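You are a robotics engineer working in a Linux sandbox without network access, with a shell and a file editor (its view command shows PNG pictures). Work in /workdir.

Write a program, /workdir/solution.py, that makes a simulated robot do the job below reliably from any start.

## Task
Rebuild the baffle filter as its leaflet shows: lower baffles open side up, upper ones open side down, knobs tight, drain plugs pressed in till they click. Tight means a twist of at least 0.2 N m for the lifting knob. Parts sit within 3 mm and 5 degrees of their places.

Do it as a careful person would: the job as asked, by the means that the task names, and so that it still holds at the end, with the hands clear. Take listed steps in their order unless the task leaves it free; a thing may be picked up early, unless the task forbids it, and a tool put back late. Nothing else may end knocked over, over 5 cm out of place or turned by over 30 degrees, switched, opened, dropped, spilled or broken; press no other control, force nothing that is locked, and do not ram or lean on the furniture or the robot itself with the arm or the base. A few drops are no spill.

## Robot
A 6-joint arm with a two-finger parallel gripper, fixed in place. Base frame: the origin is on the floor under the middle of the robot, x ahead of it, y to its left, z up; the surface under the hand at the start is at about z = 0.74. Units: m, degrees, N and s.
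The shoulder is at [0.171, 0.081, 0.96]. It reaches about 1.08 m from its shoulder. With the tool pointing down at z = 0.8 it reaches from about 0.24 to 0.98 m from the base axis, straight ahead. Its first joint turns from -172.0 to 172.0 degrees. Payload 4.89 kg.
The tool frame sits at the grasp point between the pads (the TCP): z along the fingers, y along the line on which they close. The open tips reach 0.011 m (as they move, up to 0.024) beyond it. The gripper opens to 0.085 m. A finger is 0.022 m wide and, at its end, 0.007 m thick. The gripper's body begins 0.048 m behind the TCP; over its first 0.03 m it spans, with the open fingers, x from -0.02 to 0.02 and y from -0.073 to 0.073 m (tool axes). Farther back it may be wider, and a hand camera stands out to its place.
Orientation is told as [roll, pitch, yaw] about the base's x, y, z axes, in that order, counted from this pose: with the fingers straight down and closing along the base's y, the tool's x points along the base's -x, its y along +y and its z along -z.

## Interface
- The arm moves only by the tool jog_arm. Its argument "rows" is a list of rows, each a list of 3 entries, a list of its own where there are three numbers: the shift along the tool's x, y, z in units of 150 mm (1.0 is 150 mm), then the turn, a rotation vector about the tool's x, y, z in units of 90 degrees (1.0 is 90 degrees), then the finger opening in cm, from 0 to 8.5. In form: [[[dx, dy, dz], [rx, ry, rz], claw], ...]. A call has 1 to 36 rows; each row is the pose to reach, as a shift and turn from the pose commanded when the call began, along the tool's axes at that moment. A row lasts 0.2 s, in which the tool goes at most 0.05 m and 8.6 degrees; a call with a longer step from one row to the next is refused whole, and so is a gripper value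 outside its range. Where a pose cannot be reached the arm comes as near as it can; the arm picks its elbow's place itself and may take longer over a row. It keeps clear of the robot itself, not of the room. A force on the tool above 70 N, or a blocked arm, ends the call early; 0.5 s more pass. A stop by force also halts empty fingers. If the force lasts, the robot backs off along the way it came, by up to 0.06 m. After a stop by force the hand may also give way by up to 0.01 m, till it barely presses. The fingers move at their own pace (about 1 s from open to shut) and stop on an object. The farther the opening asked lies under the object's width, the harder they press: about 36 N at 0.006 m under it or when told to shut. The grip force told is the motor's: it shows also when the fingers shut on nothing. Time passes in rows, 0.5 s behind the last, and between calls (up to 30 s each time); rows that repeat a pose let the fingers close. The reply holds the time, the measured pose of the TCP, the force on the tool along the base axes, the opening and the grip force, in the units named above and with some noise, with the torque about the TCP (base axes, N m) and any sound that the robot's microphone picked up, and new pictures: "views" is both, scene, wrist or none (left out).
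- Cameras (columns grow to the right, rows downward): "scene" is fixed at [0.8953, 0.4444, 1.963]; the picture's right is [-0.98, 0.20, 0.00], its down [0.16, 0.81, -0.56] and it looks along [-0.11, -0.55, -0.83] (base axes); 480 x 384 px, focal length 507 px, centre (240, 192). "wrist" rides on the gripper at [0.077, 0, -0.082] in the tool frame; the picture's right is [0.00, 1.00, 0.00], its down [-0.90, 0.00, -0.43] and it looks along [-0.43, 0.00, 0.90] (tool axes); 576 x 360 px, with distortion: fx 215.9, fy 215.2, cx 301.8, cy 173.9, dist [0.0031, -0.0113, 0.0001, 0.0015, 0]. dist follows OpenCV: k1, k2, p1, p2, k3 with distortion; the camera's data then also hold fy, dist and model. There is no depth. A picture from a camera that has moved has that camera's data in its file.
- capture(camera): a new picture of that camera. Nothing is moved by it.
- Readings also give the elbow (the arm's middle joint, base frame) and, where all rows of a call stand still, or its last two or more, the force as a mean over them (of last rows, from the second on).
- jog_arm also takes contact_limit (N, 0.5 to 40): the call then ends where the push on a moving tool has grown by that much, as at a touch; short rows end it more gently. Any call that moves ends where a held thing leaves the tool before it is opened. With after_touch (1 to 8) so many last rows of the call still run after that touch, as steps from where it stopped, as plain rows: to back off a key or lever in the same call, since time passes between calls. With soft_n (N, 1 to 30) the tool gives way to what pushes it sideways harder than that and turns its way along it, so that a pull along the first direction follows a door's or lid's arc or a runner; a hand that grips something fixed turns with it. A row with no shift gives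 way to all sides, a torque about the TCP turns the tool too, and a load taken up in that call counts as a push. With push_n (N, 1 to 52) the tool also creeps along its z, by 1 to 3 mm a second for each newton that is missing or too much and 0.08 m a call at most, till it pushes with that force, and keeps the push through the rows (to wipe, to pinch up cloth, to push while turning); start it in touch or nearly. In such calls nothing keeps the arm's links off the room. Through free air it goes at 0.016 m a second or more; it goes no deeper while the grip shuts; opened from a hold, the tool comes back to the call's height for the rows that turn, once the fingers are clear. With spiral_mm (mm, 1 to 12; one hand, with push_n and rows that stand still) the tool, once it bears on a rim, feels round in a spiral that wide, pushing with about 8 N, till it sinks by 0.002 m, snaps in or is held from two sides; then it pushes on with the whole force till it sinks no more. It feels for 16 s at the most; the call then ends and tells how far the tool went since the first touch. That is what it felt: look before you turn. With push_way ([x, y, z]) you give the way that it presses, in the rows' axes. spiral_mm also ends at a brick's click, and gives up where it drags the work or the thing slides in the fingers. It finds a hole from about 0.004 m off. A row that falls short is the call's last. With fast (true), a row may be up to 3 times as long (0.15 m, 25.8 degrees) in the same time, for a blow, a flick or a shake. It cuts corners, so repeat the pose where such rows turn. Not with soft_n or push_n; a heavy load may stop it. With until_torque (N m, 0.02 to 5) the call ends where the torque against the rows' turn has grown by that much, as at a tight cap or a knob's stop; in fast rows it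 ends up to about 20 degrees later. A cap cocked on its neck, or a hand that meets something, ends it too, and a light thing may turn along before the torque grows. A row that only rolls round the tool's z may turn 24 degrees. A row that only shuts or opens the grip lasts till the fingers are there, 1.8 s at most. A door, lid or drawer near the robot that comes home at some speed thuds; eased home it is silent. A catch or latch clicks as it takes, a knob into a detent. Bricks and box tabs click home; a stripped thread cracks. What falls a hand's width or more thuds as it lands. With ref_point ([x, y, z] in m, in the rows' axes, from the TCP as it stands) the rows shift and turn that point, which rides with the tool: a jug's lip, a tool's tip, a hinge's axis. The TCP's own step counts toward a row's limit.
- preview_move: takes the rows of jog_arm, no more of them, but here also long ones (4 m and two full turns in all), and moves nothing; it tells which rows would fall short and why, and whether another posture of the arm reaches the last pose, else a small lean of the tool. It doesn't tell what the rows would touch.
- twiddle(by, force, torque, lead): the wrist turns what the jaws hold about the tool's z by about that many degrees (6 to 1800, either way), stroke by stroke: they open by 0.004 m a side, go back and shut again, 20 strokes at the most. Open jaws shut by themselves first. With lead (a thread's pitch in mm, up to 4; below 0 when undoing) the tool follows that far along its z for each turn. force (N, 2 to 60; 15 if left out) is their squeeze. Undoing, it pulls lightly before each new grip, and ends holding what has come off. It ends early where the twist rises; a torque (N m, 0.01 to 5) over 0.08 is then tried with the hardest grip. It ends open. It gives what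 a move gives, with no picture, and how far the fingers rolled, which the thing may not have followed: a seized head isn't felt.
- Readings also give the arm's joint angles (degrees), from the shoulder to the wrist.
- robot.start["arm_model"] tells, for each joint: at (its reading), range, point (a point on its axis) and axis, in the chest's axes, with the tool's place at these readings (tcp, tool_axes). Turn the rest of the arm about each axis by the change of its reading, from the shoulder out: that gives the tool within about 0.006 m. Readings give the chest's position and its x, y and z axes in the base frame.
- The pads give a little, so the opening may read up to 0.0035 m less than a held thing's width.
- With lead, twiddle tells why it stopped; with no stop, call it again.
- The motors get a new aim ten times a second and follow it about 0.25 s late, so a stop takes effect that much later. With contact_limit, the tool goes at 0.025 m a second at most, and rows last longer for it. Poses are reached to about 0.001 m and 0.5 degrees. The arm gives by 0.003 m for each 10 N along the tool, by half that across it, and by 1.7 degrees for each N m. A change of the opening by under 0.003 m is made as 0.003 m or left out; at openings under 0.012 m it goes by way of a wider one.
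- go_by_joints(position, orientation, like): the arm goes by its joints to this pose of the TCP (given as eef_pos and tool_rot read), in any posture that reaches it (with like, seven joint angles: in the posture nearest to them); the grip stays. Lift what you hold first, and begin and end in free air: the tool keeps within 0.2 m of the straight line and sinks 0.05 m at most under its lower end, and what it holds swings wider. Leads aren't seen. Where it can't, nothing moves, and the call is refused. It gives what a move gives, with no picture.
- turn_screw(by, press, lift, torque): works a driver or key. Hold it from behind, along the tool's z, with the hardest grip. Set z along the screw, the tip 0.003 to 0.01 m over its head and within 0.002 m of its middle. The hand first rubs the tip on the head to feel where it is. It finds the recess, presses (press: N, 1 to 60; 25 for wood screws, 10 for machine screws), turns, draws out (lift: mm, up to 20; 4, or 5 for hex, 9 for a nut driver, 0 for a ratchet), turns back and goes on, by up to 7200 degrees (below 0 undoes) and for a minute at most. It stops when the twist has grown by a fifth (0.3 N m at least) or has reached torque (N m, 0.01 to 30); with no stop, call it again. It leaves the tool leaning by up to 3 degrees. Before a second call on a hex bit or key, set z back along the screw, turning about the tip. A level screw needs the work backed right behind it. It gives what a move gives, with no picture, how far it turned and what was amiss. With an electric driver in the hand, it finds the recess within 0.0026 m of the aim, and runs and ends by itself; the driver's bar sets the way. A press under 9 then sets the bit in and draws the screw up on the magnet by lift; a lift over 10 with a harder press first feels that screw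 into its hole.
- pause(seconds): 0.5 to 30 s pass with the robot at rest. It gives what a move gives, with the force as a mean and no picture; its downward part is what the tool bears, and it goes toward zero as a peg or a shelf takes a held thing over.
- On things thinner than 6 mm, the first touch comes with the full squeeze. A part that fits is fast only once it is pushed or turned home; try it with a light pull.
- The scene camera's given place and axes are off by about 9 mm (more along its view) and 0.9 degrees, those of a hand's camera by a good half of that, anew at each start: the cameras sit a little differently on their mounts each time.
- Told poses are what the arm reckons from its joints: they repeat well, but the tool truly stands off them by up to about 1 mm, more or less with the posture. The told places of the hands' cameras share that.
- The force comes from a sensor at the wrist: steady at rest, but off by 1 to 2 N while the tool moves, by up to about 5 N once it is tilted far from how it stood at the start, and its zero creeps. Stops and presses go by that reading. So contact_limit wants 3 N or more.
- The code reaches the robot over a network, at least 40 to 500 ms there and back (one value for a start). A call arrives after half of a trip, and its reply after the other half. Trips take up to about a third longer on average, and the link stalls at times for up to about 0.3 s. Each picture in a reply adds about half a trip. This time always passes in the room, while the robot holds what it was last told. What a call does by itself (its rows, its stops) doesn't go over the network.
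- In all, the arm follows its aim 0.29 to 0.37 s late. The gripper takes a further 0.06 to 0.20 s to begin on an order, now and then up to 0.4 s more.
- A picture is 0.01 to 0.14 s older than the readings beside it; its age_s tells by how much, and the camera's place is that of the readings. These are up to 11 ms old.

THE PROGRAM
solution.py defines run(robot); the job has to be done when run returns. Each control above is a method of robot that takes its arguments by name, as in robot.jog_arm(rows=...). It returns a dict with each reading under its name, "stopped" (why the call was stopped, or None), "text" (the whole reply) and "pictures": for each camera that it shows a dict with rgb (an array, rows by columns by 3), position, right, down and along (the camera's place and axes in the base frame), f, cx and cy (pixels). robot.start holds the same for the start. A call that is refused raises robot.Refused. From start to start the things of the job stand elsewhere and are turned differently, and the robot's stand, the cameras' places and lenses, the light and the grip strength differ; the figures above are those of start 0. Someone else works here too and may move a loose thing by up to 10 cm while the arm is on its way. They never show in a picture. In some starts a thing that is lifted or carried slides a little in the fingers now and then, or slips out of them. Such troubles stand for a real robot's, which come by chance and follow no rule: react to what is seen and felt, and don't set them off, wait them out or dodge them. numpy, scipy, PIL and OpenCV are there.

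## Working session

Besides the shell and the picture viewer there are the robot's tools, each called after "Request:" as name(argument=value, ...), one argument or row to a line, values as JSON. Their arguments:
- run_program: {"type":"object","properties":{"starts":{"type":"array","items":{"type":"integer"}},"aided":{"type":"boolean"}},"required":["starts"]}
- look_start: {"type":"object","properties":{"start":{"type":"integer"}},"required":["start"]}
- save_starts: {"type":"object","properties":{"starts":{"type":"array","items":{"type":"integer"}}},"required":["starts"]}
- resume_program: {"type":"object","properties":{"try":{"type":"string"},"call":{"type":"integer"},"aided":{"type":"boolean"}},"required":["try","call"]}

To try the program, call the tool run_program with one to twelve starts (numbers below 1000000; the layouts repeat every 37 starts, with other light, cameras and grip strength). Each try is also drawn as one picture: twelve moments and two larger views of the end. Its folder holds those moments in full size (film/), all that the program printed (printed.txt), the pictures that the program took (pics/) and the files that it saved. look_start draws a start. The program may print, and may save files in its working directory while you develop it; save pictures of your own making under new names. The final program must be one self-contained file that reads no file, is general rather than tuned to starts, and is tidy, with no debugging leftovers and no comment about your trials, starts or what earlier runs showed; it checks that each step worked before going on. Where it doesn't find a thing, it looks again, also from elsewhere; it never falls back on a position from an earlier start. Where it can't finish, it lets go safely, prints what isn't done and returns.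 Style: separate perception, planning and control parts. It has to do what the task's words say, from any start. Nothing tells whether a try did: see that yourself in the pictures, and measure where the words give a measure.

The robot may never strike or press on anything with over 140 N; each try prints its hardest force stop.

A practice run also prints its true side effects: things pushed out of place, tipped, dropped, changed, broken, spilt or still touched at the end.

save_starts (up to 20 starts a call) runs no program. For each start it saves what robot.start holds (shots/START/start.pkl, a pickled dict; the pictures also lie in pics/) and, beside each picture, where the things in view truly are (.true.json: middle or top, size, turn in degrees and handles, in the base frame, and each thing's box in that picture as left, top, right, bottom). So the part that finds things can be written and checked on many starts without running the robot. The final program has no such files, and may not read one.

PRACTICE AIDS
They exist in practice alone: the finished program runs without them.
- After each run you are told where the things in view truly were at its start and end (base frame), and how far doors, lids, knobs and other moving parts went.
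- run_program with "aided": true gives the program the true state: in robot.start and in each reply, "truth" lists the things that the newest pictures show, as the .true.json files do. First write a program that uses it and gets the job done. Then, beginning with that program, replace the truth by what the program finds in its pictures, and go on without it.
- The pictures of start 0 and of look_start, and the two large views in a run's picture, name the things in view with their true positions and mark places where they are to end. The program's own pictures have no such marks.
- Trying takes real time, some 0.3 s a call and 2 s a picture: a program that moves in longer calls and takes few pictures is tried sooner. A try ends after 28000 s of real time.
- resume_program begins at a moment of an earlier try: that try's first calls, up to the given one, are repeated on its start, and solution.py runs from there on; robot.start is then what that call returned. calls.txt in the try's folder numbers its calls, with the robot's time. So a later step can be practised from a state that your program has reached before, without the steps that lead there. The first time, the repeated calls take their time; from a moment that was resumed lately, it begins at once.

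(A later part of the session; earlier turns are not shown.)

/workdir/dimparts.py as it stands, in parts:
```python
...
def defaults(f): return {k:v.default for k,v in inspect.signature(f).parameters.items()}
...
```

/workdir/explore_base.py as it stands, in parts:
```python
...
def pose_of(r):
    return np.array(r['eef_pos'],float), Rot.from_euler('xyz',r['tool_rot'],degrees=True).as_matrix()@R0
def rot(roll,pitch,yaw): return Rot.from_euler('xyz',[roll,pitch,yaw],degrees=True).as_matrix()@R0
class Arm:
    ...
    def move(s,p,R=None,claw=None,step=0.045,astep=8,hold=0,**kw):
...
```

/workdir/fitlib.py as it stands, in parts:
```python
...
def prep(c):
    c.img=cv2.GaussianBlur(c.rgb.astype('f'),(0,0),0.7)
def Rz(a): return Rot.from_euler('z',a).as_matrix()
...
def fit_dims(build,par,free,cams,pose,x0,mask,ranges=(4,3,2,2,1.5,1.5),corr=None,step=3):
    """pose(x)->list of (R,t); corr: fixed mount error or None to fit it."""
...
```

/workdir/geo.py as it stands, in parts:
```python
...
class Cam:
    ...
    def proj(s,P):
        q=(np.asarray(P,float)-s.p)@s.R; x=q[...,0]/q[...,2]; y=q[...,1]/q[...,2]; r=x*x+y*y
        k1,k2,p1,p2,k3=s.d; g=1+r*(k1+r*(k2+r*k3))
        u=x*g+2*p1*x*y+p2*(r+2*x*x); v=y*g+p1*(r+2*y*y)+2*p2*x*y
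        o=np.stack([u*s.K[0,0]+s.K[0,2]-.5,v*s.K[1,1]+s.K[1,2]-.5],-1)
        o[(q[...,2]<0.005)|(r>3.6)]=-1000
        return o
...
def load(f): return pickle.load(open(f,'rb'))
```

View /workdir/v/a.png

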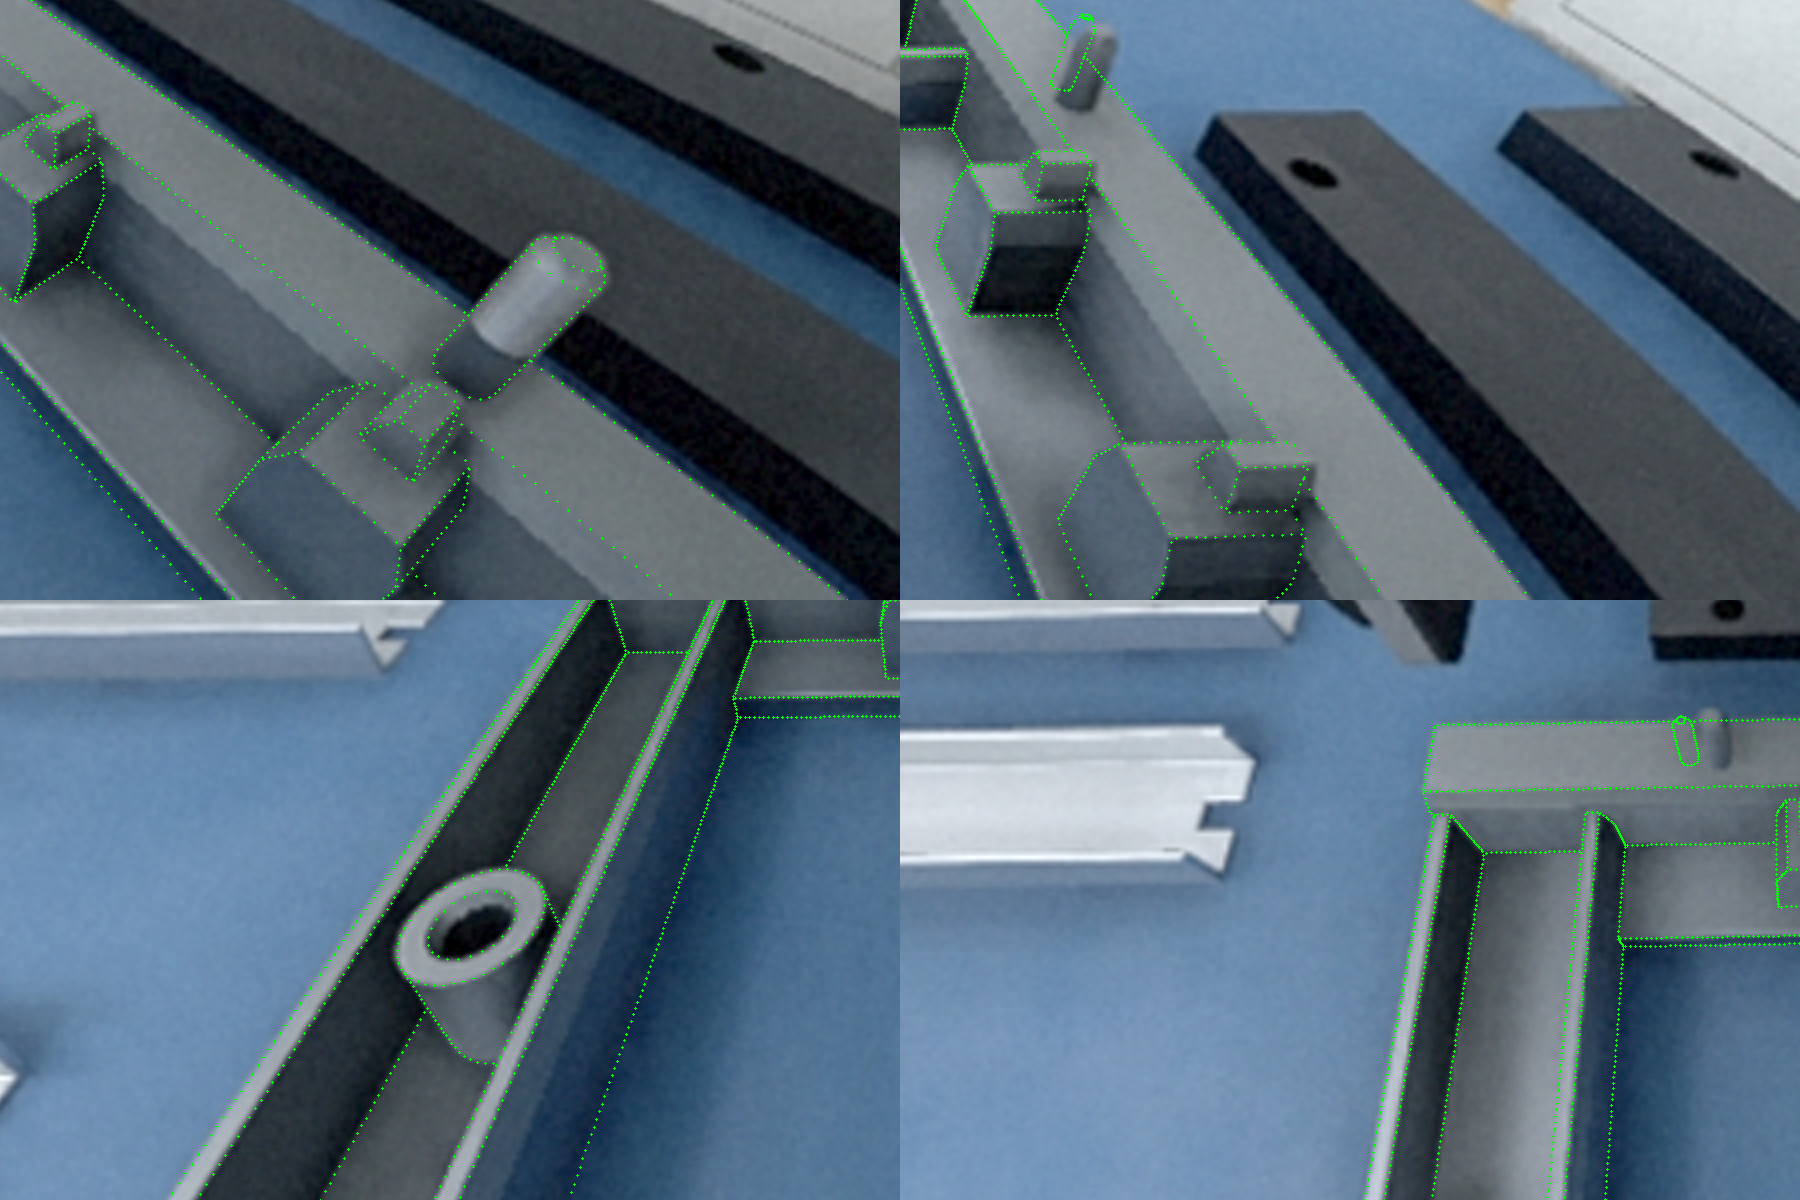

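View /workdir/v/b.png

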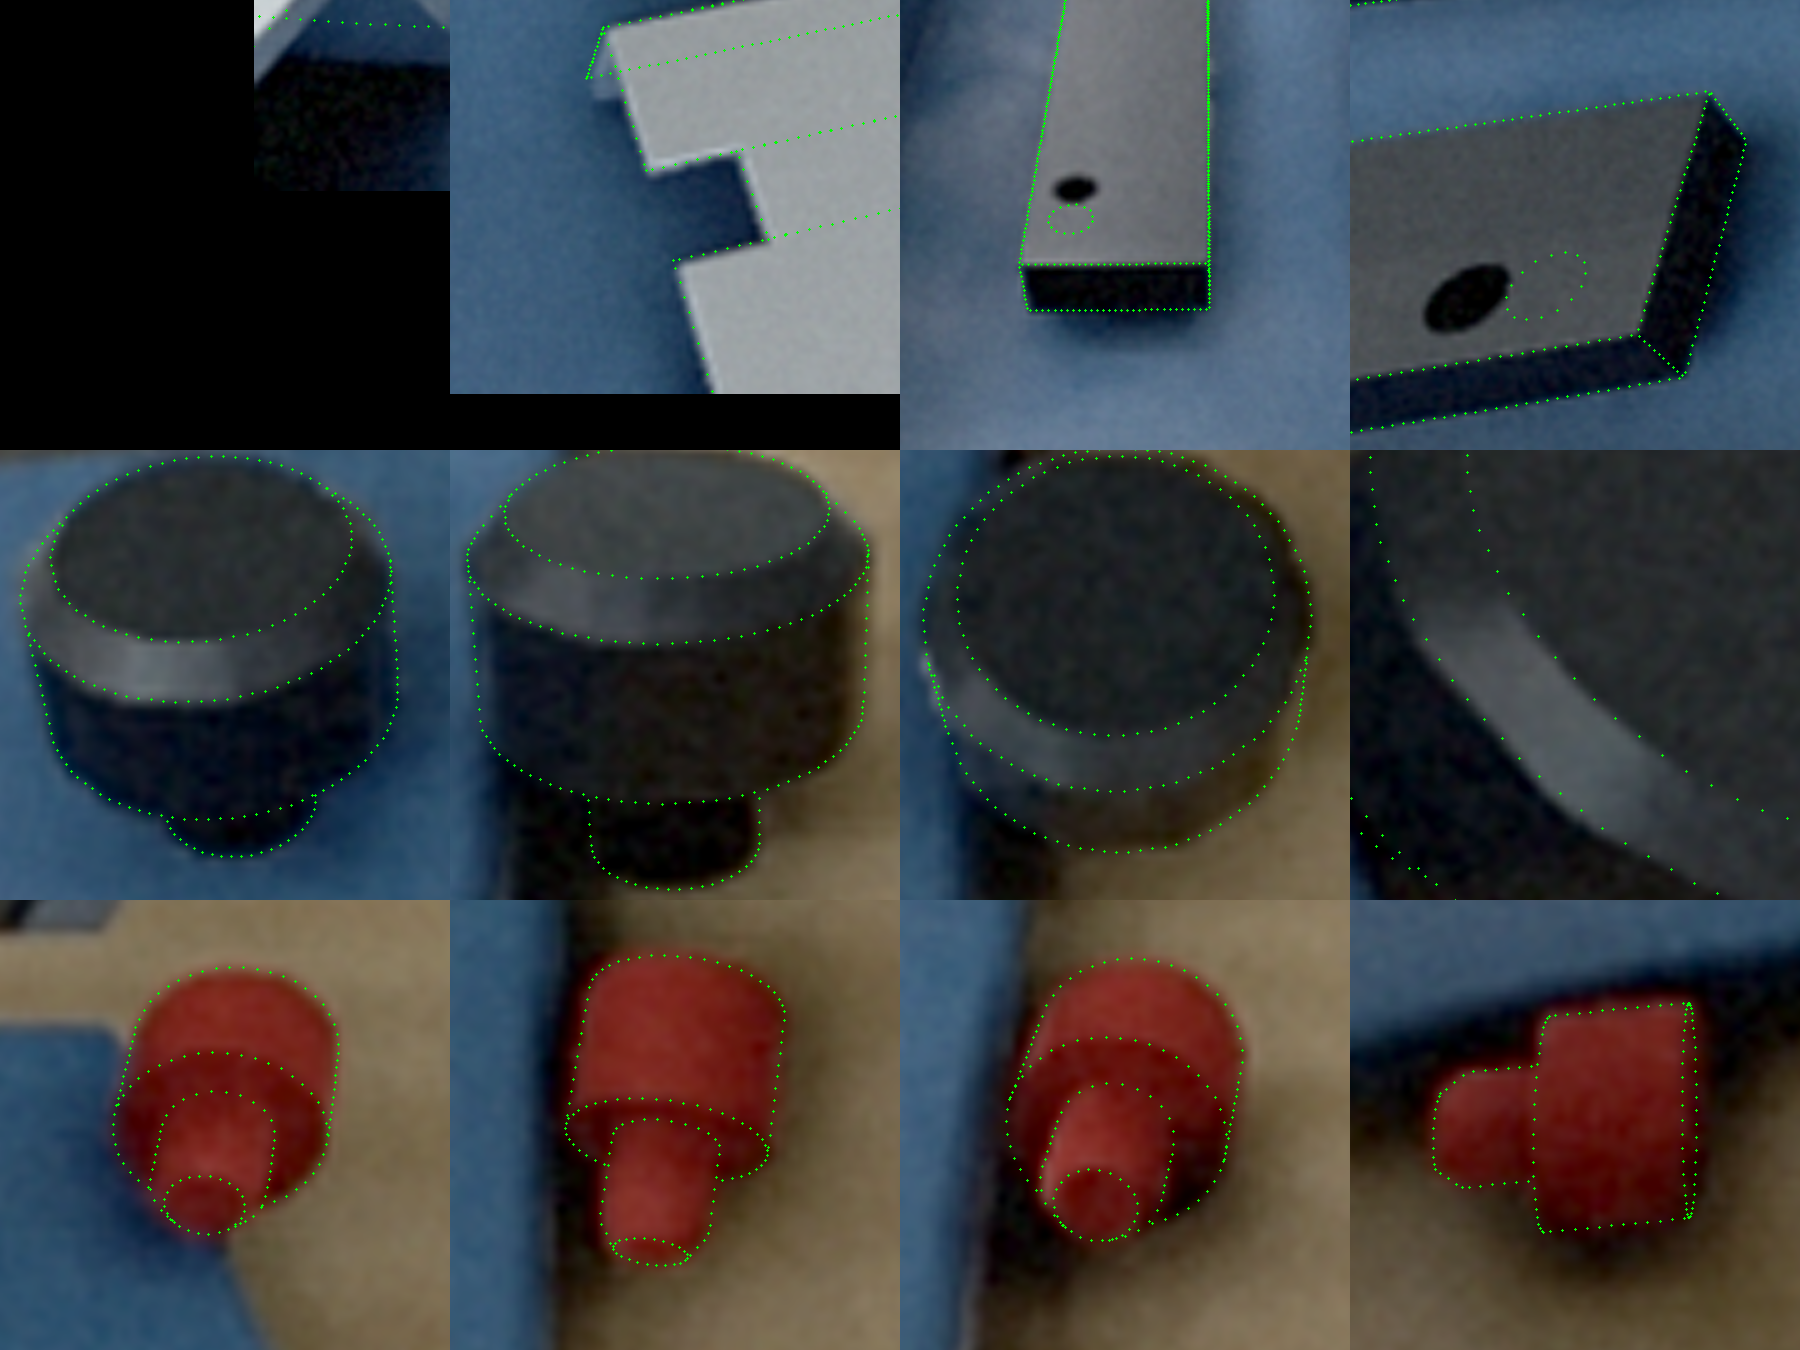

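```bash
cd /workdir && cat > t.py <<'E'
from dimframe import *
import dimparts as dp
par,x,cr=load('framefit2.pkl')
par.update(Xp=110,Rp=2.6,Hpin=42)
fs=sorted(glob.glob('runs/005_start5/[d]*.pkl'))+sorted(glob.glob('runs/004_start5/frame*.pkl'))
C=[Cam(load(f)['pic']) for f in fs]; mask=np.load('mask5.npy')
for c in C: prep(c)
pose=lambda x:[(Rz(x[3]),x[:3])]
par,x,cr=fit_dims(frame,par,['Xp','Yp','Rp','Hpin'],C,pose,x,mask,(3,2,1.5),step=1.5,corr=cr)
pose=lambda x:[(Rz(np.pi/2),x[:3]),(Rz(-np.pi/2),x[:3]+[x[3],0,0])]
p=dp.defaults(dp.bar); p['hx']=110
C=[Cam(load(f)['pic']) for f in glob.glob('runs/005_start5/[db]*.pkl')+glob.glob('runs/004_start5/leaf[34].pkl')+['runs/005_start5/k0.pkl']]
for c in C: prep(c)
fit_dims(dp.bar,p,list(p),C,pose,[0.769,0.1465,0.7505,0.062],mask,(3,2,1.5),cr,1)
# room ortho from the scene camera of several starts in frame coordinates
import json
o=[]
for s in (5,10,0,9,11,28):
    d=load(f'shots/{s}/start.pkl'); T=json.load(open(f'shots/{s}/pics/000_scene.true.json'))['things']
    b=[t for t in T if t['name']=='baffle' and t['tilt']==180][2]
    a=np.radians(b['yaw']-180); e=np.array([np.cos(a),np.sin(a)]); n=np.array([-e[1],e[0]])
    ctr=np.array(b['centre'][:2])-e*0.036+n*0.3
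    c=Cam(d['pictures']['scene']); U,V=np.meshgrid(np.arange(0.8,-0.6,-0.0025),np.arange(0.8,-0.8,-0.0025),indexing='ij')
    P=ctr+U[...,None]*e+V[...,None]*n; uv=c.proj(np.dstack([P,np.full_like(U,0.74)])).astype('f')
    im=cv2.remap(c.rgb[:,:,::-1].copy(),uv[...,0],uv[...,1],1)
    for k in range(0,640,40): im[::4,k]=255
    for k in range(0,560,40): im[k,::4]=255
    print(s,ctr,np.degrees(a)); o.append(im)
cv2.imwrite('v/a.png',np.vstack([np.hstack(o[:3]),np.hstack(o[3:])]))
for s in range(37):
    T=json.load(open(f'shots/{s}/pics/000_scene.true.json'))['things']; l=[]
    for t in T:
        v=np.array(t['centre'][:2])-[0.06,0]; r=np.linalg.norm(v)
        if r>0.915: l.append('%s %.3f/%d'%(t['name'][:4],r,(t['yaw']+90-np.degrees(np.arctan2(v[1],v[0]))+90)%180-90))
    print(s,l)
E
python3 t.py
```

```text
3 34426 med 0.248 [0.6188 0.1465 0.7506 1.5711] [-3.4036  1.8045 -9.0497] [ 0.118  -0.095   0.6054]
2 33908 med 0.239 [0.6188 0.1465 0.7506 1.5711] [-3.4036  1.8045 -9.0497] [ 0.118  -0.095   0.6054]
1.5 33506 med 0.233 [0.6188 0.1465 0.7506 1.5711] [-3.4036  1.8045 -9.0497] [ 0.118  -0.095   0.6054]
{'L': 163.81, 'W': 102.08, 'Wi': 85.95, 'H': 27.93, 'cw': 1.93, 'ch': 3.78, 'Wl': 66.04, 'zl': 5.57, 'Xi': 130.61, 'Xi2': 135.12, 'Xo': 160.58, 'Hg': 21.91, 'gc': 1.92, 'gh': 5.56, 'zg': 2.71, 'Xs': 147.36, 'Rs': 9.15, 'Rh': 5.46, 'Hs': 21.9, 'pitch': 45.98, 'pb': 7.16, 'pt': 5.15, 'Hp': 26.01, 'Hk': 20.09, 'Wp': 72.02, 'tb': 2.71, 'tt': 1.32, 'Wt': 78.94, 'Ht': 32.01, 'Xp': 109.99, 'Yp': 93.99, 'Rp': 2.86, 'Hpin': 42.15, 'Rst': 2.92, 'Hst': 49.97, 'Lo': 163.66}
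3 11074 med 0.22 [0.7685 0.1465 0.7509 0.0627] [-3.4036  1.8045 -9.0497] [ 0.118  -0.095   0.6054]
2 11249 med 0.223 [0.7685 0.1465 0.7509 0.0627] [-3.4036  1.8045 -9.0497] [ 0.118  -0.095   0.6054]
1.5 11162 med 0.22 [0.7685 0.1465 0.7509 0.0627] [-3.4036  1.8045 -9.0497] [ 0.118  -0.095   0.6054]
{'L': 127.84, 'W': 14.75, 'H': 10.51, 'hx': 110.0, 'hy': 7.67, 'R': 3.65}
5 [0.619 0.145] -360.0
10 [0.619 0.045] -360.0
0 [ 0.6817 -0.3354] -45.0
9 [ 0.6107 -0.3354] -45.0
11 [0.619 0.145] -360.0
28 [ 0.5407 -0.4054] -45.0
0 ['baff 0.922/56', 'baff 0.972/58', 'baff 1.068/80']
1 ['baff 0.952/-85', 'lift 0.917/50']
2 ['baff 0.924/64', 'baff 1.045/52']
3 ['baff 0.924/64', 'baff 1.023/82']
4 ['baff 1.049/81']
5 ['baff 0.942/59']
6 ['baff 0.933/64', 'lift 0.967/67']
7 []
8 []
9 ['baff 0.957/61']
10 []
11 ['baff 0.950/31']
12 ['baff 0.959/68', 'drai 0.972/-39']
13 ['baff 0.924/64', 'baff 0.979/65']
14 ['baff 0.953/58']
15 []
16 ['baff 0.959/68', 'lift 0.957/3']
17 ['lift 0.980/49']
18 []
19 ['baff 0.924/64', 'baff 0.979/65', 'drai 0.928/82']
20 []
21 ['baff 0.930/57', 'baff 1.031/60']
22 ['baff 0.959/62', 'baff 0.979/65']
23 ['baff 0.947/54']
24 ['baff 0.924/64', 'baff 1.050/20', 'lift 0.965/38', 'drai 0.986/0']
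25 []
26 ['baff 0.972/74']
27 ['baff 1.008/34', 'drai 0.968/89']
28 ['drai 0.965/-55']
29 ['baff 1.027/-86']
30 ['baff 0.927/43', 'lift 0.968/-11']
31 []
32 ['baff 0.920/83', 'lift 0.991/-57']
33 []
34 ['baff 1.023/46', 'lift 0.945/78']
35 []
36 []
```

View /workdir/v/a.png

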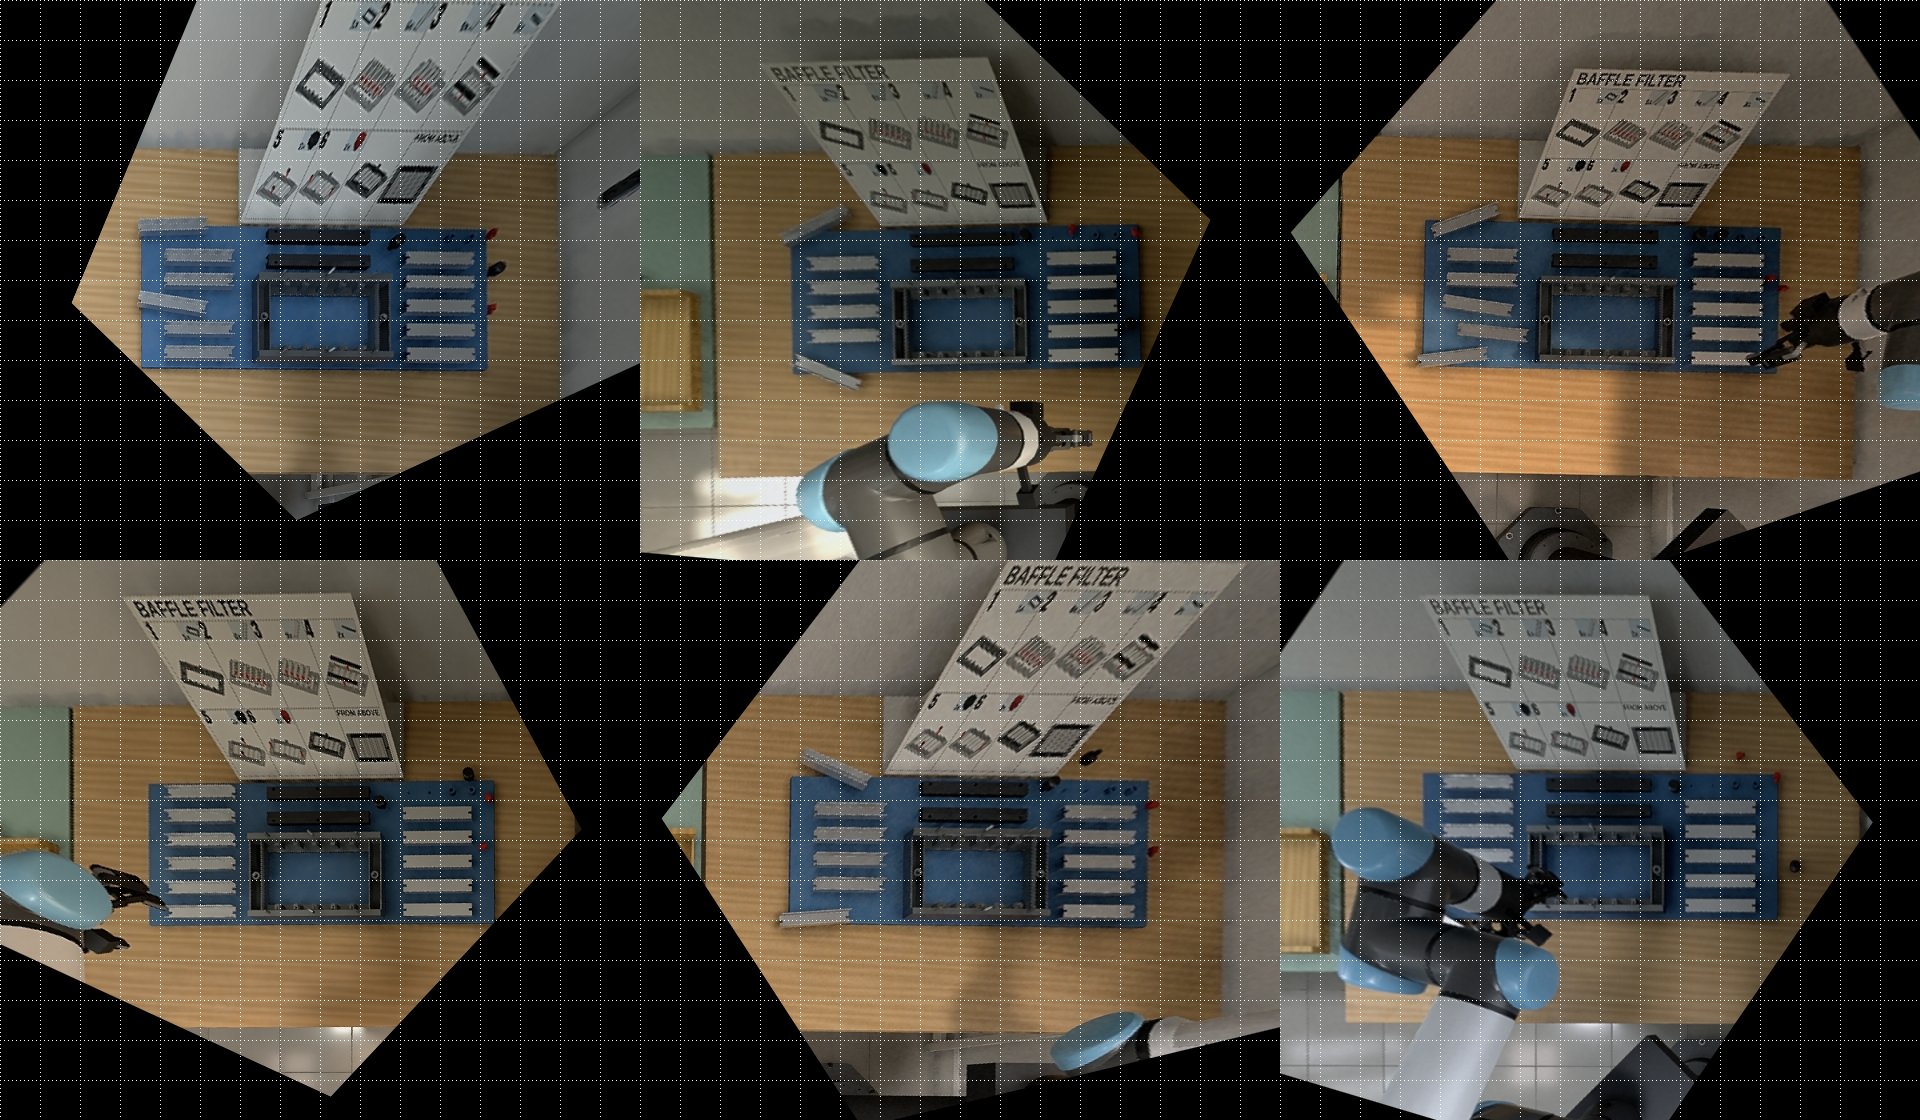

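```bash
cd /workdir && cat > t.py <<'E'
from geo import *
import json
R0=np.diag([-1.,1,-1])
def ik(p,R):
    t=R[...,2]; W=p-0.242*t-[0.06,0,0.96]; r=np.hypot(W[...,0],W[...,1])
    q1=np.arctan2(W[...,1],W[...,0])-np.arcsin(0.134/r); n=np.stack([-np.sin(q1),np.cos(q1),0*q1],-1)
    a=np.cross(n,t); a/=np.linalg.norm(a,axis=-1,keepdims=True); V=W+0.1*a-0.134*n
    return np.linalg.norm(V,axis=-1),V[...,2]+0.96,W[...,2]+0.96
for s in range(37):
    T=json.load(open(f'shots/{s}/pics/000_scene.true.json'))['things']
    for t in T:
        c=np.array(t['centre']); v=c[:2]-[0.06,0]; r=np.linalg.norm(v)
        if r>0.94 and t['name']=='baffle':
            out=[]
            for roll in(0,8,15,30,45):
                best=None
                for pitch in sorted(range(-60,61,5),key=abs):
                    bb=9
                    for off in(-.07,.07):
                      for sg in(-1,1):
                        Rb=Rot.from_euler('z',t['yaw']+90,degrees=True).as_matrix()
                        R=Rb@Rot.from_euler('xy',[sg*roll,pitch],degrees=True).as_matrix()@R0
                        tip=c+Rb@[off,0,0.002]
                        if roll>20: tip=tip-0.014*np.r_[v/r,0]
                        d,zv,zw=ik(tip-R[:,2]*0.02,R)
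                        if min(zv,zw)>0.84: bb=min(bb,d)
                    if best is None or bb<best[0]: best=(bb,pitch)
                    if bb<0.812: break
                out.append('%.3f@%d'%best)
            print(s,round(r,3),t['tilt'],out)
E
python3 t.py
```

```text
0 0.972 0 ['0.810@-10', '0.798@0', '0.772@0', '0.711@0', '0.684@0']
0 1.068 0 ['0.945@-25', '0.908@-30', '0.878@-30', '0.813@-25', '0.784@0']
1 0.952 11 ['0.841@35', '0.806@0', '0.776@0', '0.707@0', '0.673@0']
2 1.045 13 ['0.809@45', '0.810@25', '0.807@15', '0.785@0', '0.760@0']
3 1.023 0 ['0.905@-45', '0.869@-45', '0.839@-20', '0.774@0', '0.740@0']
4 1.049 0 ['0.930@-45', '0.894@-25', '0.863@-25', '0.800@0', '0.766@0']
5 0.942 0 ['0.801@0', '0.768@0', '0.741@0', '0.680@0', '0.653@0']
9 0.957 0 ['0.809@-5', '0.785@0', '0.757@0', '0.695@0', '0.667@0']
11 0.95 9 ['0.784@0', '0.763@0', '0.747@0', '0.706@0', '0.693@0']
12 0.959 0 ['0.809@-15', '0.793@0', '0.765@0', '0.700@0', '0.669@0']
13 0.979 0 ['0.811@-25', '0.811@0', '0.783@0', '0.719@0', '0.689@0']
14 0.953 30 ['0.811@0', '0.778@0', '0.752@0', '0.691@0', '0.665@0']
16 0.959 0 ['0.809@-15', '0.793@0', '0.765@0', '0.700@0', '0.669@0']
19 0.979 0 ['0.811@-25', '0.811@0', '0.783@0', '0.719@0', '0.689@0']
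21 1.031 0 ['0.819@60', '0.809@30', '0.805@15', '0.771@0', '0.742@0']
22 0.959 0 ['0.812@5', '0.787@0', '0.760@0', '0.697@0', '0.669@0']
22 0.979 0 ['0.811@-25', '0.811@0', '0.783@0', '0.719@0', '0.689@0']
23 0.947 0 ['0.801@0', '0.770@0', '0.745@0', '0.686@0', '0.661@0']
24 1.05 7 ['0.796@-20', '0.803@-15', '0.796@-15', '0.806@-5', '0.803@-5']
26 0.972 25 ['0.828@-40', '0.812@0', '0.782@0', '0.716@0', '0.684@0']
27 1.008 0 ['0.808@10', '0.804@5', '0.804@0', '0.760@0', '0.744@0']
29 1.027 8 ['0.917@-30', '0.882@5', '0.852@5', '0.784@0', '0.750@0']
34 1.023 0 ['0.800@-25', '0.799@-15', '0.805@-5', '0.766@0', '0.745@0']
```

```bash
cd /workdir && cat explore_base.py > solution.py; cat >> solution.py <<'E'
def tipd(w): return 0.011+np.sqrt(0.0575**2-(w/2-0.0057)**2)-0.044
def Ryp(yaw,pitch=0): return Rot.from_euler('z',yaw,degrees=True).as_matrix()@rot(0,pitch,0)
def run(robot):
    a=Arm(robot); n=[0]
    def say(tag,r,full=False):
        print(tag,r['time_s'],r['eef_pos'],r['tool_rot'],'F',r['force'],'T',r['torque'],'w',r['gripper_width'],r['grip_force'],'|',r['stopped'],{k:v for k,v in r.items() if k not in robot.start and k not in('truth',)})
        if full: print('   ',r['text'].replace('\n',' / '))
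    def shot(tag):
        r=robot.jog_arm(rows=[[[0,0,0],[0,0,0],a.claw]],views='wrist'); a.last=r; n[0]+=1
        pickle.dump({k:v for k,v in r.items()},open('s%02d_%s.pkl'%(n[0],tag),'wb')); cv2.imwrite('s%02d_%s.png'%(n[0],tag),r['pictures']['wrist']['rgb'][:,:,::-1]); say('shot '+tag,r)
    def grip(c):
        a.claw=c; r=robot.jog_arm(rows=[[[0,0,0],[0,0,0],c]]); a.last=r; say('grip %.1f'%c,r); return r
    def up(z): return a.move([a.p[0],a.p[1],z])
    def pick(x,y,ztip,yaw,w,op):
        if a.p[2]<0.86: up(0.86)
        R=Ryp(yaw); a.move([x,y,0.86],R,claw=op); shot('over')
        say('down',a.move([x,y,ztip+tipd(w)],hold=1)); grip(0.0); up(0.86)
    def fine(p):
        a.move(p,hold=2); e=np.array(p)-a.last['eef_pos']; say('hover',a.last); return e
    r=a.move([0.5,0.0,0.85],Ryp(0),claw=3.0)
    r=a.move([0.45,0.0,0.785]); r=a.move([0.45,0.0,0.755],step=0.004,contact_limit=4); say('touch table',r,True)
    say('rest',robot.pause(seconds=0.5),True); up(0.86)
    for (x,k) in((0.535,0),(0.595,1)):
        pick(x,0.445+0.01,0.757,90,0.03,4.6)
        y=0.145+0.115-0.046*k
        a.move([0.629,y,0.86],Ryp(0)); e=fine([0.629,y,0.825]); shot('lower')
        r=a.move([0.629,y,0.782],step=0.005,contact_limit=5); say('seat',r,True); shot('seated')
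        grip(3.6); up(0.86); shot('after')
    pick(0.535,-0.155+0.01,0.757,90,0.03,4.6); y=0.145+0.092
    a.move([0.629,y,0.86],Ryp(0)); e=fine([0.629,y,0.83]); shot('upper')
    r=a.move([0.629,y,0.790],step=0.005,contact_limit=5); say('seat',r,True); shot('seated')
    grip(3.6); up(0.86); shot('after')
    pick(0.769,0.145+0.025,0.7525,90,0.03,4.6)
    a.move([0.533,0.17,0.87]); fine([0.533,0.17,0.832]); shot('bar')
    r=a.move([0.533,0.17,0.798],step=0.005,contact_limit=8); say('seat',r,True); shot('seated')
    grip(3.8); up(0.86); shot('after')
    pick(0.811,-0.043,0.763,90,0.027,4.6)
    a.move([0.525,0.145,0.87]); fine([0.525,0.145,0.845]); shot('knob')
    r=a.move([0.525,0.145,0.825],step=0.004,contact_limit=4); say('seat',r,True); shot('seated')
    for i in range(3):
        r=robot.twiddle(by=1800,force=15,torque=0.3,lead=1.0); say('twiddle',r,True); a.p,a.R=pose_of(r); a.claw=r['gripper_width']*100
        shot('tw')
        if r['stopped'] or 'tight' in r['text']: break
    a.claw=4.5; grip(4.5); up(0.88); shot('after')
E
```

```text
(no output)
```

Request:
run_program(
  starts=[5,42],
  aided=true,
)

```text
start 5: the program ran to its end; ended at 275 s after 76 calls; force stops 1, the hardest at 70 N; side effects: none; picture: runs/006_start5/film.png
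truly, at the start (base frame, m): baffle middle [0.535, 0.445, 0.757], turned 0.0 degrees; baffle middle [0.595, 0.445, 0.757], turned 0.0 degrees; baffle middle [0.658, 0.512, 0.757], turned -9.0 degrees; baffle middle [0.715, 0.445, 0.757], turned 0.0 degrees; baffle middle [0.775, 0.445, 0.757], turned 0.0 degrees; baffle middle [0.852, 0.51, 0.757], turned -178.0 degrees; baffle middle [0.535, -0.155, 0.757], turned -180.0 degrees; baffle middle [0.595, -0.155, 0.757], turned -180.0 degrees; baffle middle [0.655, -0.155, 0.757], turned -180.0 degrees; baffle middle [0.715, -0.155, 0.757], turned -180.0 degrees; baffle middle [0.775, -0.155, 0.757], turned -180.0 degrees; keeper bar middle [0.769, 0.145, 0.755], turned -90.0 degrees; keeper bar middle [0.831, 0.145, 0.755], turned 90.0 degrees; lifting knob middle [0.811, -0.043, 0.763], turned 4.0 degrees; lifting knob middle [0.754, -0.306, 0.753], turned -164.0 degrees; drain plug middle [0.84, -0.293, 0.758], turned 132.0 degrees
truly, at the end (base frame, m): baffle middle [0.618, 0.26, 0.763], turned -90.0 degrees; baffle middle [0.619, 0.213, 0.763], turned -90.0 degrees; baffle middle [0.658, 0.512, 0.757], turned -9.0 degrees; baffle middle [0.715, 0.445, 0.757], turned 0.0 degrees; baffle middle [0.775, 0.445, 0.757], turned 0.0 degrees; baffle middle [0.852, 0.51, 0.757], turned -178.0 degrees; baffle middle [0.618, 0.237, 0.771], turned 90.0 degrees; baffle middle [0.595, -0.155, 0.757], turned -180.0 degrees; baffle middle [0.655, -0.155, 0.757], turned -180.0 degrees; baffle middle [0.715, -0.155, 0.757], turned -180.0 degrees; baffle middle [0.775, -0.155, 0.757], turned -180.0 degrees; keeper bar middle [0.532, 0.145, 0.783], turned -90.0 degrees; keeper bar middle [0.831, 0.145, 0.755], turned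 90.0 degrees; lifting knob middle [0.525, 0.145, 0.802], turned -24.0 degrees; lifting knob middle [0.754, -0.306, 0.753], turned -164.0 degrees; drain plug middle [0.659, -0.304, 0.748], turned 172.0 degrees
'mean force': [-0.44, 0.77, 0.49], 'stops so far': '1, the hardest at 70 N', 'fingers rolled': 900.0, 'strokes': 6}
    time_s: 243.3 / eef_pos: [0.5249, 0.145, 0.8301] / tool_rot: [-0.2, -0.3, -150.4] / force: [-0.5, 0.8, 0.4] / mean force: [-0.44, 0.77, 0.49] / torque: [-0.12, -0.08, 0.02] / gripper_width: 0.0413 / grip_force: 0.0 / joint angles: [1.3, 15.5, 0.0, 123.7, 138.8, 90.0, 151.7] / elbow: [0.173, 0.0101, 1.3702] / chest position: [-0.0001, -0.0001, 0.9601] / chest axes: [[1.0, 0.0, 0.0], [0.0, 1.0, 0.0], [0.0, 0.0, 1.0]] / stops so far: 1, the hardest at 70 N / fingers rolled: 900.0 / strokes: 6
shot tw 244.3 [0.5249, 0.145, 0.8301] [-0.2, -0.3, -150.4] F [-0.5, 0.8, 0.5] T [-0.13, -0.07, 0.01] w 0.0413 0.1 | None {'mean force': [-0.53, 0.83, 0.58], "joints allow a turn about the tool's z of": [20.0, -320.0], 'stops so far': '1, the hardest at 70 N'}
twiddle 269.5 [0.5248, 0.1447, 0.8302] [-0.7, 0.3, -61.5] F [-0.1, 1.2, 0.2] T [-0.18, -0.03, 0.0] w 0.0415 0.0 | the twist at the wrist rose to the torque asked for {'mean force': [-0.12, 1.22, 0.04], 'stops so far': '1, the hardest at 70 N', 'fingers rolled': 130.0, 'strokes': 3}
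    time_s: 269.5 / eef_pos: [0.5248, 0.1447, 0.8302] / tool_rot: [-0.7, 0.3, -61.5] / force: [-0.1, 1.2, 0.2] / mean force: [-0.12, 1.22, 0.04] / torque: [-0.18, -0.03, 0.0] / gripper_width: 0.0415 / grip_force: 0.0 / joint angles: [1.3, 15.6, 0.0, 123.4, 138.3, 90.0, 62.8] / elbow: [0.1741, 0.0099, 1.369] / chest position: [-0.0001, -0.0001, 0.9601] / chest axes: [[1.0, 0.0, 0.0], [0.0, 1.0, 0.0], [0.0, 0.0, 1.0]] / stops so far: 1, the hardest at 70 N / fingers rolled: 130.0 / strokes: 3 / stopped: the twist at the wrist rose to the torque asked for
shot tw 270.5 [0.5248, 0.1448, 0.8302] [-0.6, 0.3, -61.5] F [-0.1, 1.3, 0.1] T [-0.19, -0.03, 0.02] w 0.0415 0.1 | None {'mean force': [-0.19, 1.25, 0.03], "joints allow a turn about the tool's z of": [110.0, -230.0], 'stops so far': '1, the hardest at 70 N'}
grip 4.5 272.2 [0.5248, 0.1447, 0.8302] [-0.6, 0.3, -61.5] F [-0.1, 1.2, 0.1] T [-0.18, -0.02, -0.01] w 0.0456 0.1 | None {'mean force': [-0.18, 1.26, 0.02], "joints allow a turn about the tool's z of": [110.0, -230.0], 'stops so far': '1, the hardest at 70 N'}
shot after 274.4 [0.5248, 0.1447, 0.8801] [-0.6, 0.3, -61.5] F [-0.6, 0.8, 0.4] T [-0.13, -0.07, 0.0] w 0.0456 0.0 | None {'mean force': [-0.5, 0.92, 0.45], "joints allow a turn about the tool's z of": [110.0, -230.0], 'stops so far': '1, the hardest at 70 N'}

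start 42: the program ran to its end; ended at 292 s after 76 calls; force stops 0; side effects: none; picture: runs/006_start42/film.png
truly, at the start (base frame, m): baffle middle [0.535, 0.445, 0.757], turned 0.0 degrees; baffle middle [0.595, 0.445, 0.757], turned 0.0 degrees; baffle middle [0.658, 0.512, 0.757], turned -9.0 degrees; baffle middle [0.715, 0.445, 0.757], turned 0.0 degrees; baffle middle [0.775, 0.445, 0.757], turned 0.0 degrees; baffle middle [0.852, 0.51, 0.757], turned -178.0 degrees; baffle middle [0.535, -0.155, 0.757], turned 180.0 degrees; baffle middle [0.595, -0.155, 0.757], turned 180.0 degrees; baffle middle [0.655, -0.155, 0.757], turned 180.0 degrees; baffle middle [0.715, -0.155, 0.757], turned 180.0 degrees; baffle middle [0.775, -0.155, 0.757], turned 180.0 degrees; keeper bar middle [0.769, 0.145, 0.755], turned -90.0 degrees; keeper bar middle [0.831, 0.145, 0.755], turned 90.0 degrees; lifting knob middle [0.811, -0.043, 0.763], turned 3.0 degrees; lifting knob middle [0.754, -0.306, 0.753], turned -164.0 degrees; drain plug middle [0.84, -0.293, 0.758], turned 132.0 degrees
truly, at the end (base frame, m): baffle middle [0.619, 0.26, 0.763], turned -90.0 degrees; baffle middle [0.618, 0.214, 0.763], turned -90.0 degrees; baffle middle [0.658, 0.512, 0.757], turned -9.0 degrees; baffle middle [0.715, 0.445, 0.757], turned 0.0 degrees; baffle middle [0.775, 0.445, 0.757], turned 0.0 degrees; baffle middle [0.852, 0.51, 0.757], turned -178.0 degrees; baffle middle [0.618, 0.237, 0.771], turned 90.0 degrees; baffle middle [0.595, -0.155, 0.757], turned 180.0 degrees; baffle middle [0.655, -0.155, 0.757], turned 180.0 degrees; baffle middle [0.715, -0.155, 0.757], turned 180.0 degrees; baffle middle [0.775, -0.155, 0.757], turned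 180.0 degrees; keeper bar middle [0.532, 0.146, 0.783], turned -90.0 degrees; keeper bar middle [0.831, 0.145, 0.755], turned 90.0 degrees; lifting knob middle [0.525, 0.145, 0.802], turned 97.0 degrees; lifting knob middle [0.754, -0.306, 0.753], turned -164.0 degrees; drain plug middle [0.659, -0.304, 0.748], turned 172.0 degrees
strokes: 7
shot tw 173.3 [0.5259, 0.1449, 0.8364] [-0.1, 0.0, -149.5] F [0.5, -0.2, 0.1] T [0.01, 0.08, 0.0] w 0.0412 0.0 | None {'mean force': [0.43, -0.19, 0.05], "joints allow a turn about the tool's z of": [20.0, -320.0]}
twiddle 237.6 [0.5256, 0.1452, 0.8348] [0.6, -0.2, -149.0] F [0.4, -0.5, 0.4] T [0.05, 0.06, 0.0] w 0.0412 0.1 | None {'mean force': [0.41, -0.41, 0.21], 'fingers rolled': 900.0, 'strokes': 6}
    time_s: 237.6 / eef_pos: [0.5256, 0.1452, 0.8348] / tool_rot: [0.6, -0.2, -149.0] / force: [0.4, -0.5, 0.4] / mean force: [0.41, -0.41, 0.21] / torque: [0.05, 0.06, 0.0] / gripper_width: 0.0412 / grip_force: 0.1 / joint angles: [1.7, 15.0, 0.0, 123.6, 138.7, 90.7, 150.8] / elbow: [0.1699, 0.0101, 1.371] / chest position: [-0.0, -0.0001, 0.96] / chest axes: [[1.0, 0.0, 0.0], [0.0, 1.0, 0.0], [0.0, 0.0, 1.0]] / fingers rolled: 900.0 / strokes: 6
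shot tw 238.5 [0.5256, 0.1452, 0.8347] [0.6, -0.2, -149.0] F [0.2, -0.5, 0.2] T [0.05, 0.02, 0.0] w 0.0412 0.1 | None {'mean force': [0.3, -0.41, 0.25], "joints allow a turn about the tool's z of": [20.0, -320.0]}
twiddle 287.5 [0.5254, 0.1452, 0.8343] [-0.4, -0.2, -10.2] F [0.0, -0.4, 0.4] T [0.04, 0.0, -0.02] w 0.0416 0.0 | the twist at the wrist rose to the torque asked for {'mean force': [0.1, -0.39, 0.29], 'fingers rolled': 386.0, 'strokes': 5}
    time_s: 287.5 / eef_pos: [0.5254, 0.1452, 0.8343] / tool_rot: [-0.4, -0.2, -10.2] / force: [0.0, -0.4, 0.4] / mean force: [0.1, -0.39, 0.29] / torque: [0.04, 0.0, -0.02] / gripper_width: 0.0416 / grip_force: 0.0 / joint angles: [1.6, 15.0, 0.0, 123.7, 138.8, 90.5, 11.8] / elbow: [0.1699, 0.0101, 1.371] / chest position: [-0.0, -0.0001, 0.96] / chest axes: [[1.0, 0.0, 0.0], [0.0, 1.0, 0.0], [0.0, 0.0, 1.0]] / fingers rolled: 386.0 / strokes: 5 / stopped: the twist at the wrist rose to the torque asked for
shot tw 288.5 [0.5254, 0.1452, 0.8343] [-0.4, -0.2, -10.2] F [-0.1, -0.4, 0.4] T [0.04, 0.01, -0.01] w 0.0416 0.1 | None {'mean force': [0.06, -0.44, 0.31], "joints allow a turn about the tool's z of": [160.0, -180.0]}
grip 4.5 290.1 [0.5254, 0.1452, 0.8343] [-0.4, -0.2, -10.2] F [0.0, -0.3, 0.3] T [0.03, 0.02, -0.01] w 0.0456 0.1 | None {'mean force': [0.06, -0.49, 0.32], "joints allow a turn about the tool's z of": [160.0, -180.0]}
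shot after 292.2 [0.5255, 0.1452, 0.8802] [-0.4, -0.2, -10.2] F [0.0, -0.5, -0.4] T [0.04, 0.0, -0.01] w 0.0456 0.1 | None {'mean force': [-0.31, -0.37, -0.42], "joints allow a turn about the tool's z of": [160.0, -180.0]}
```

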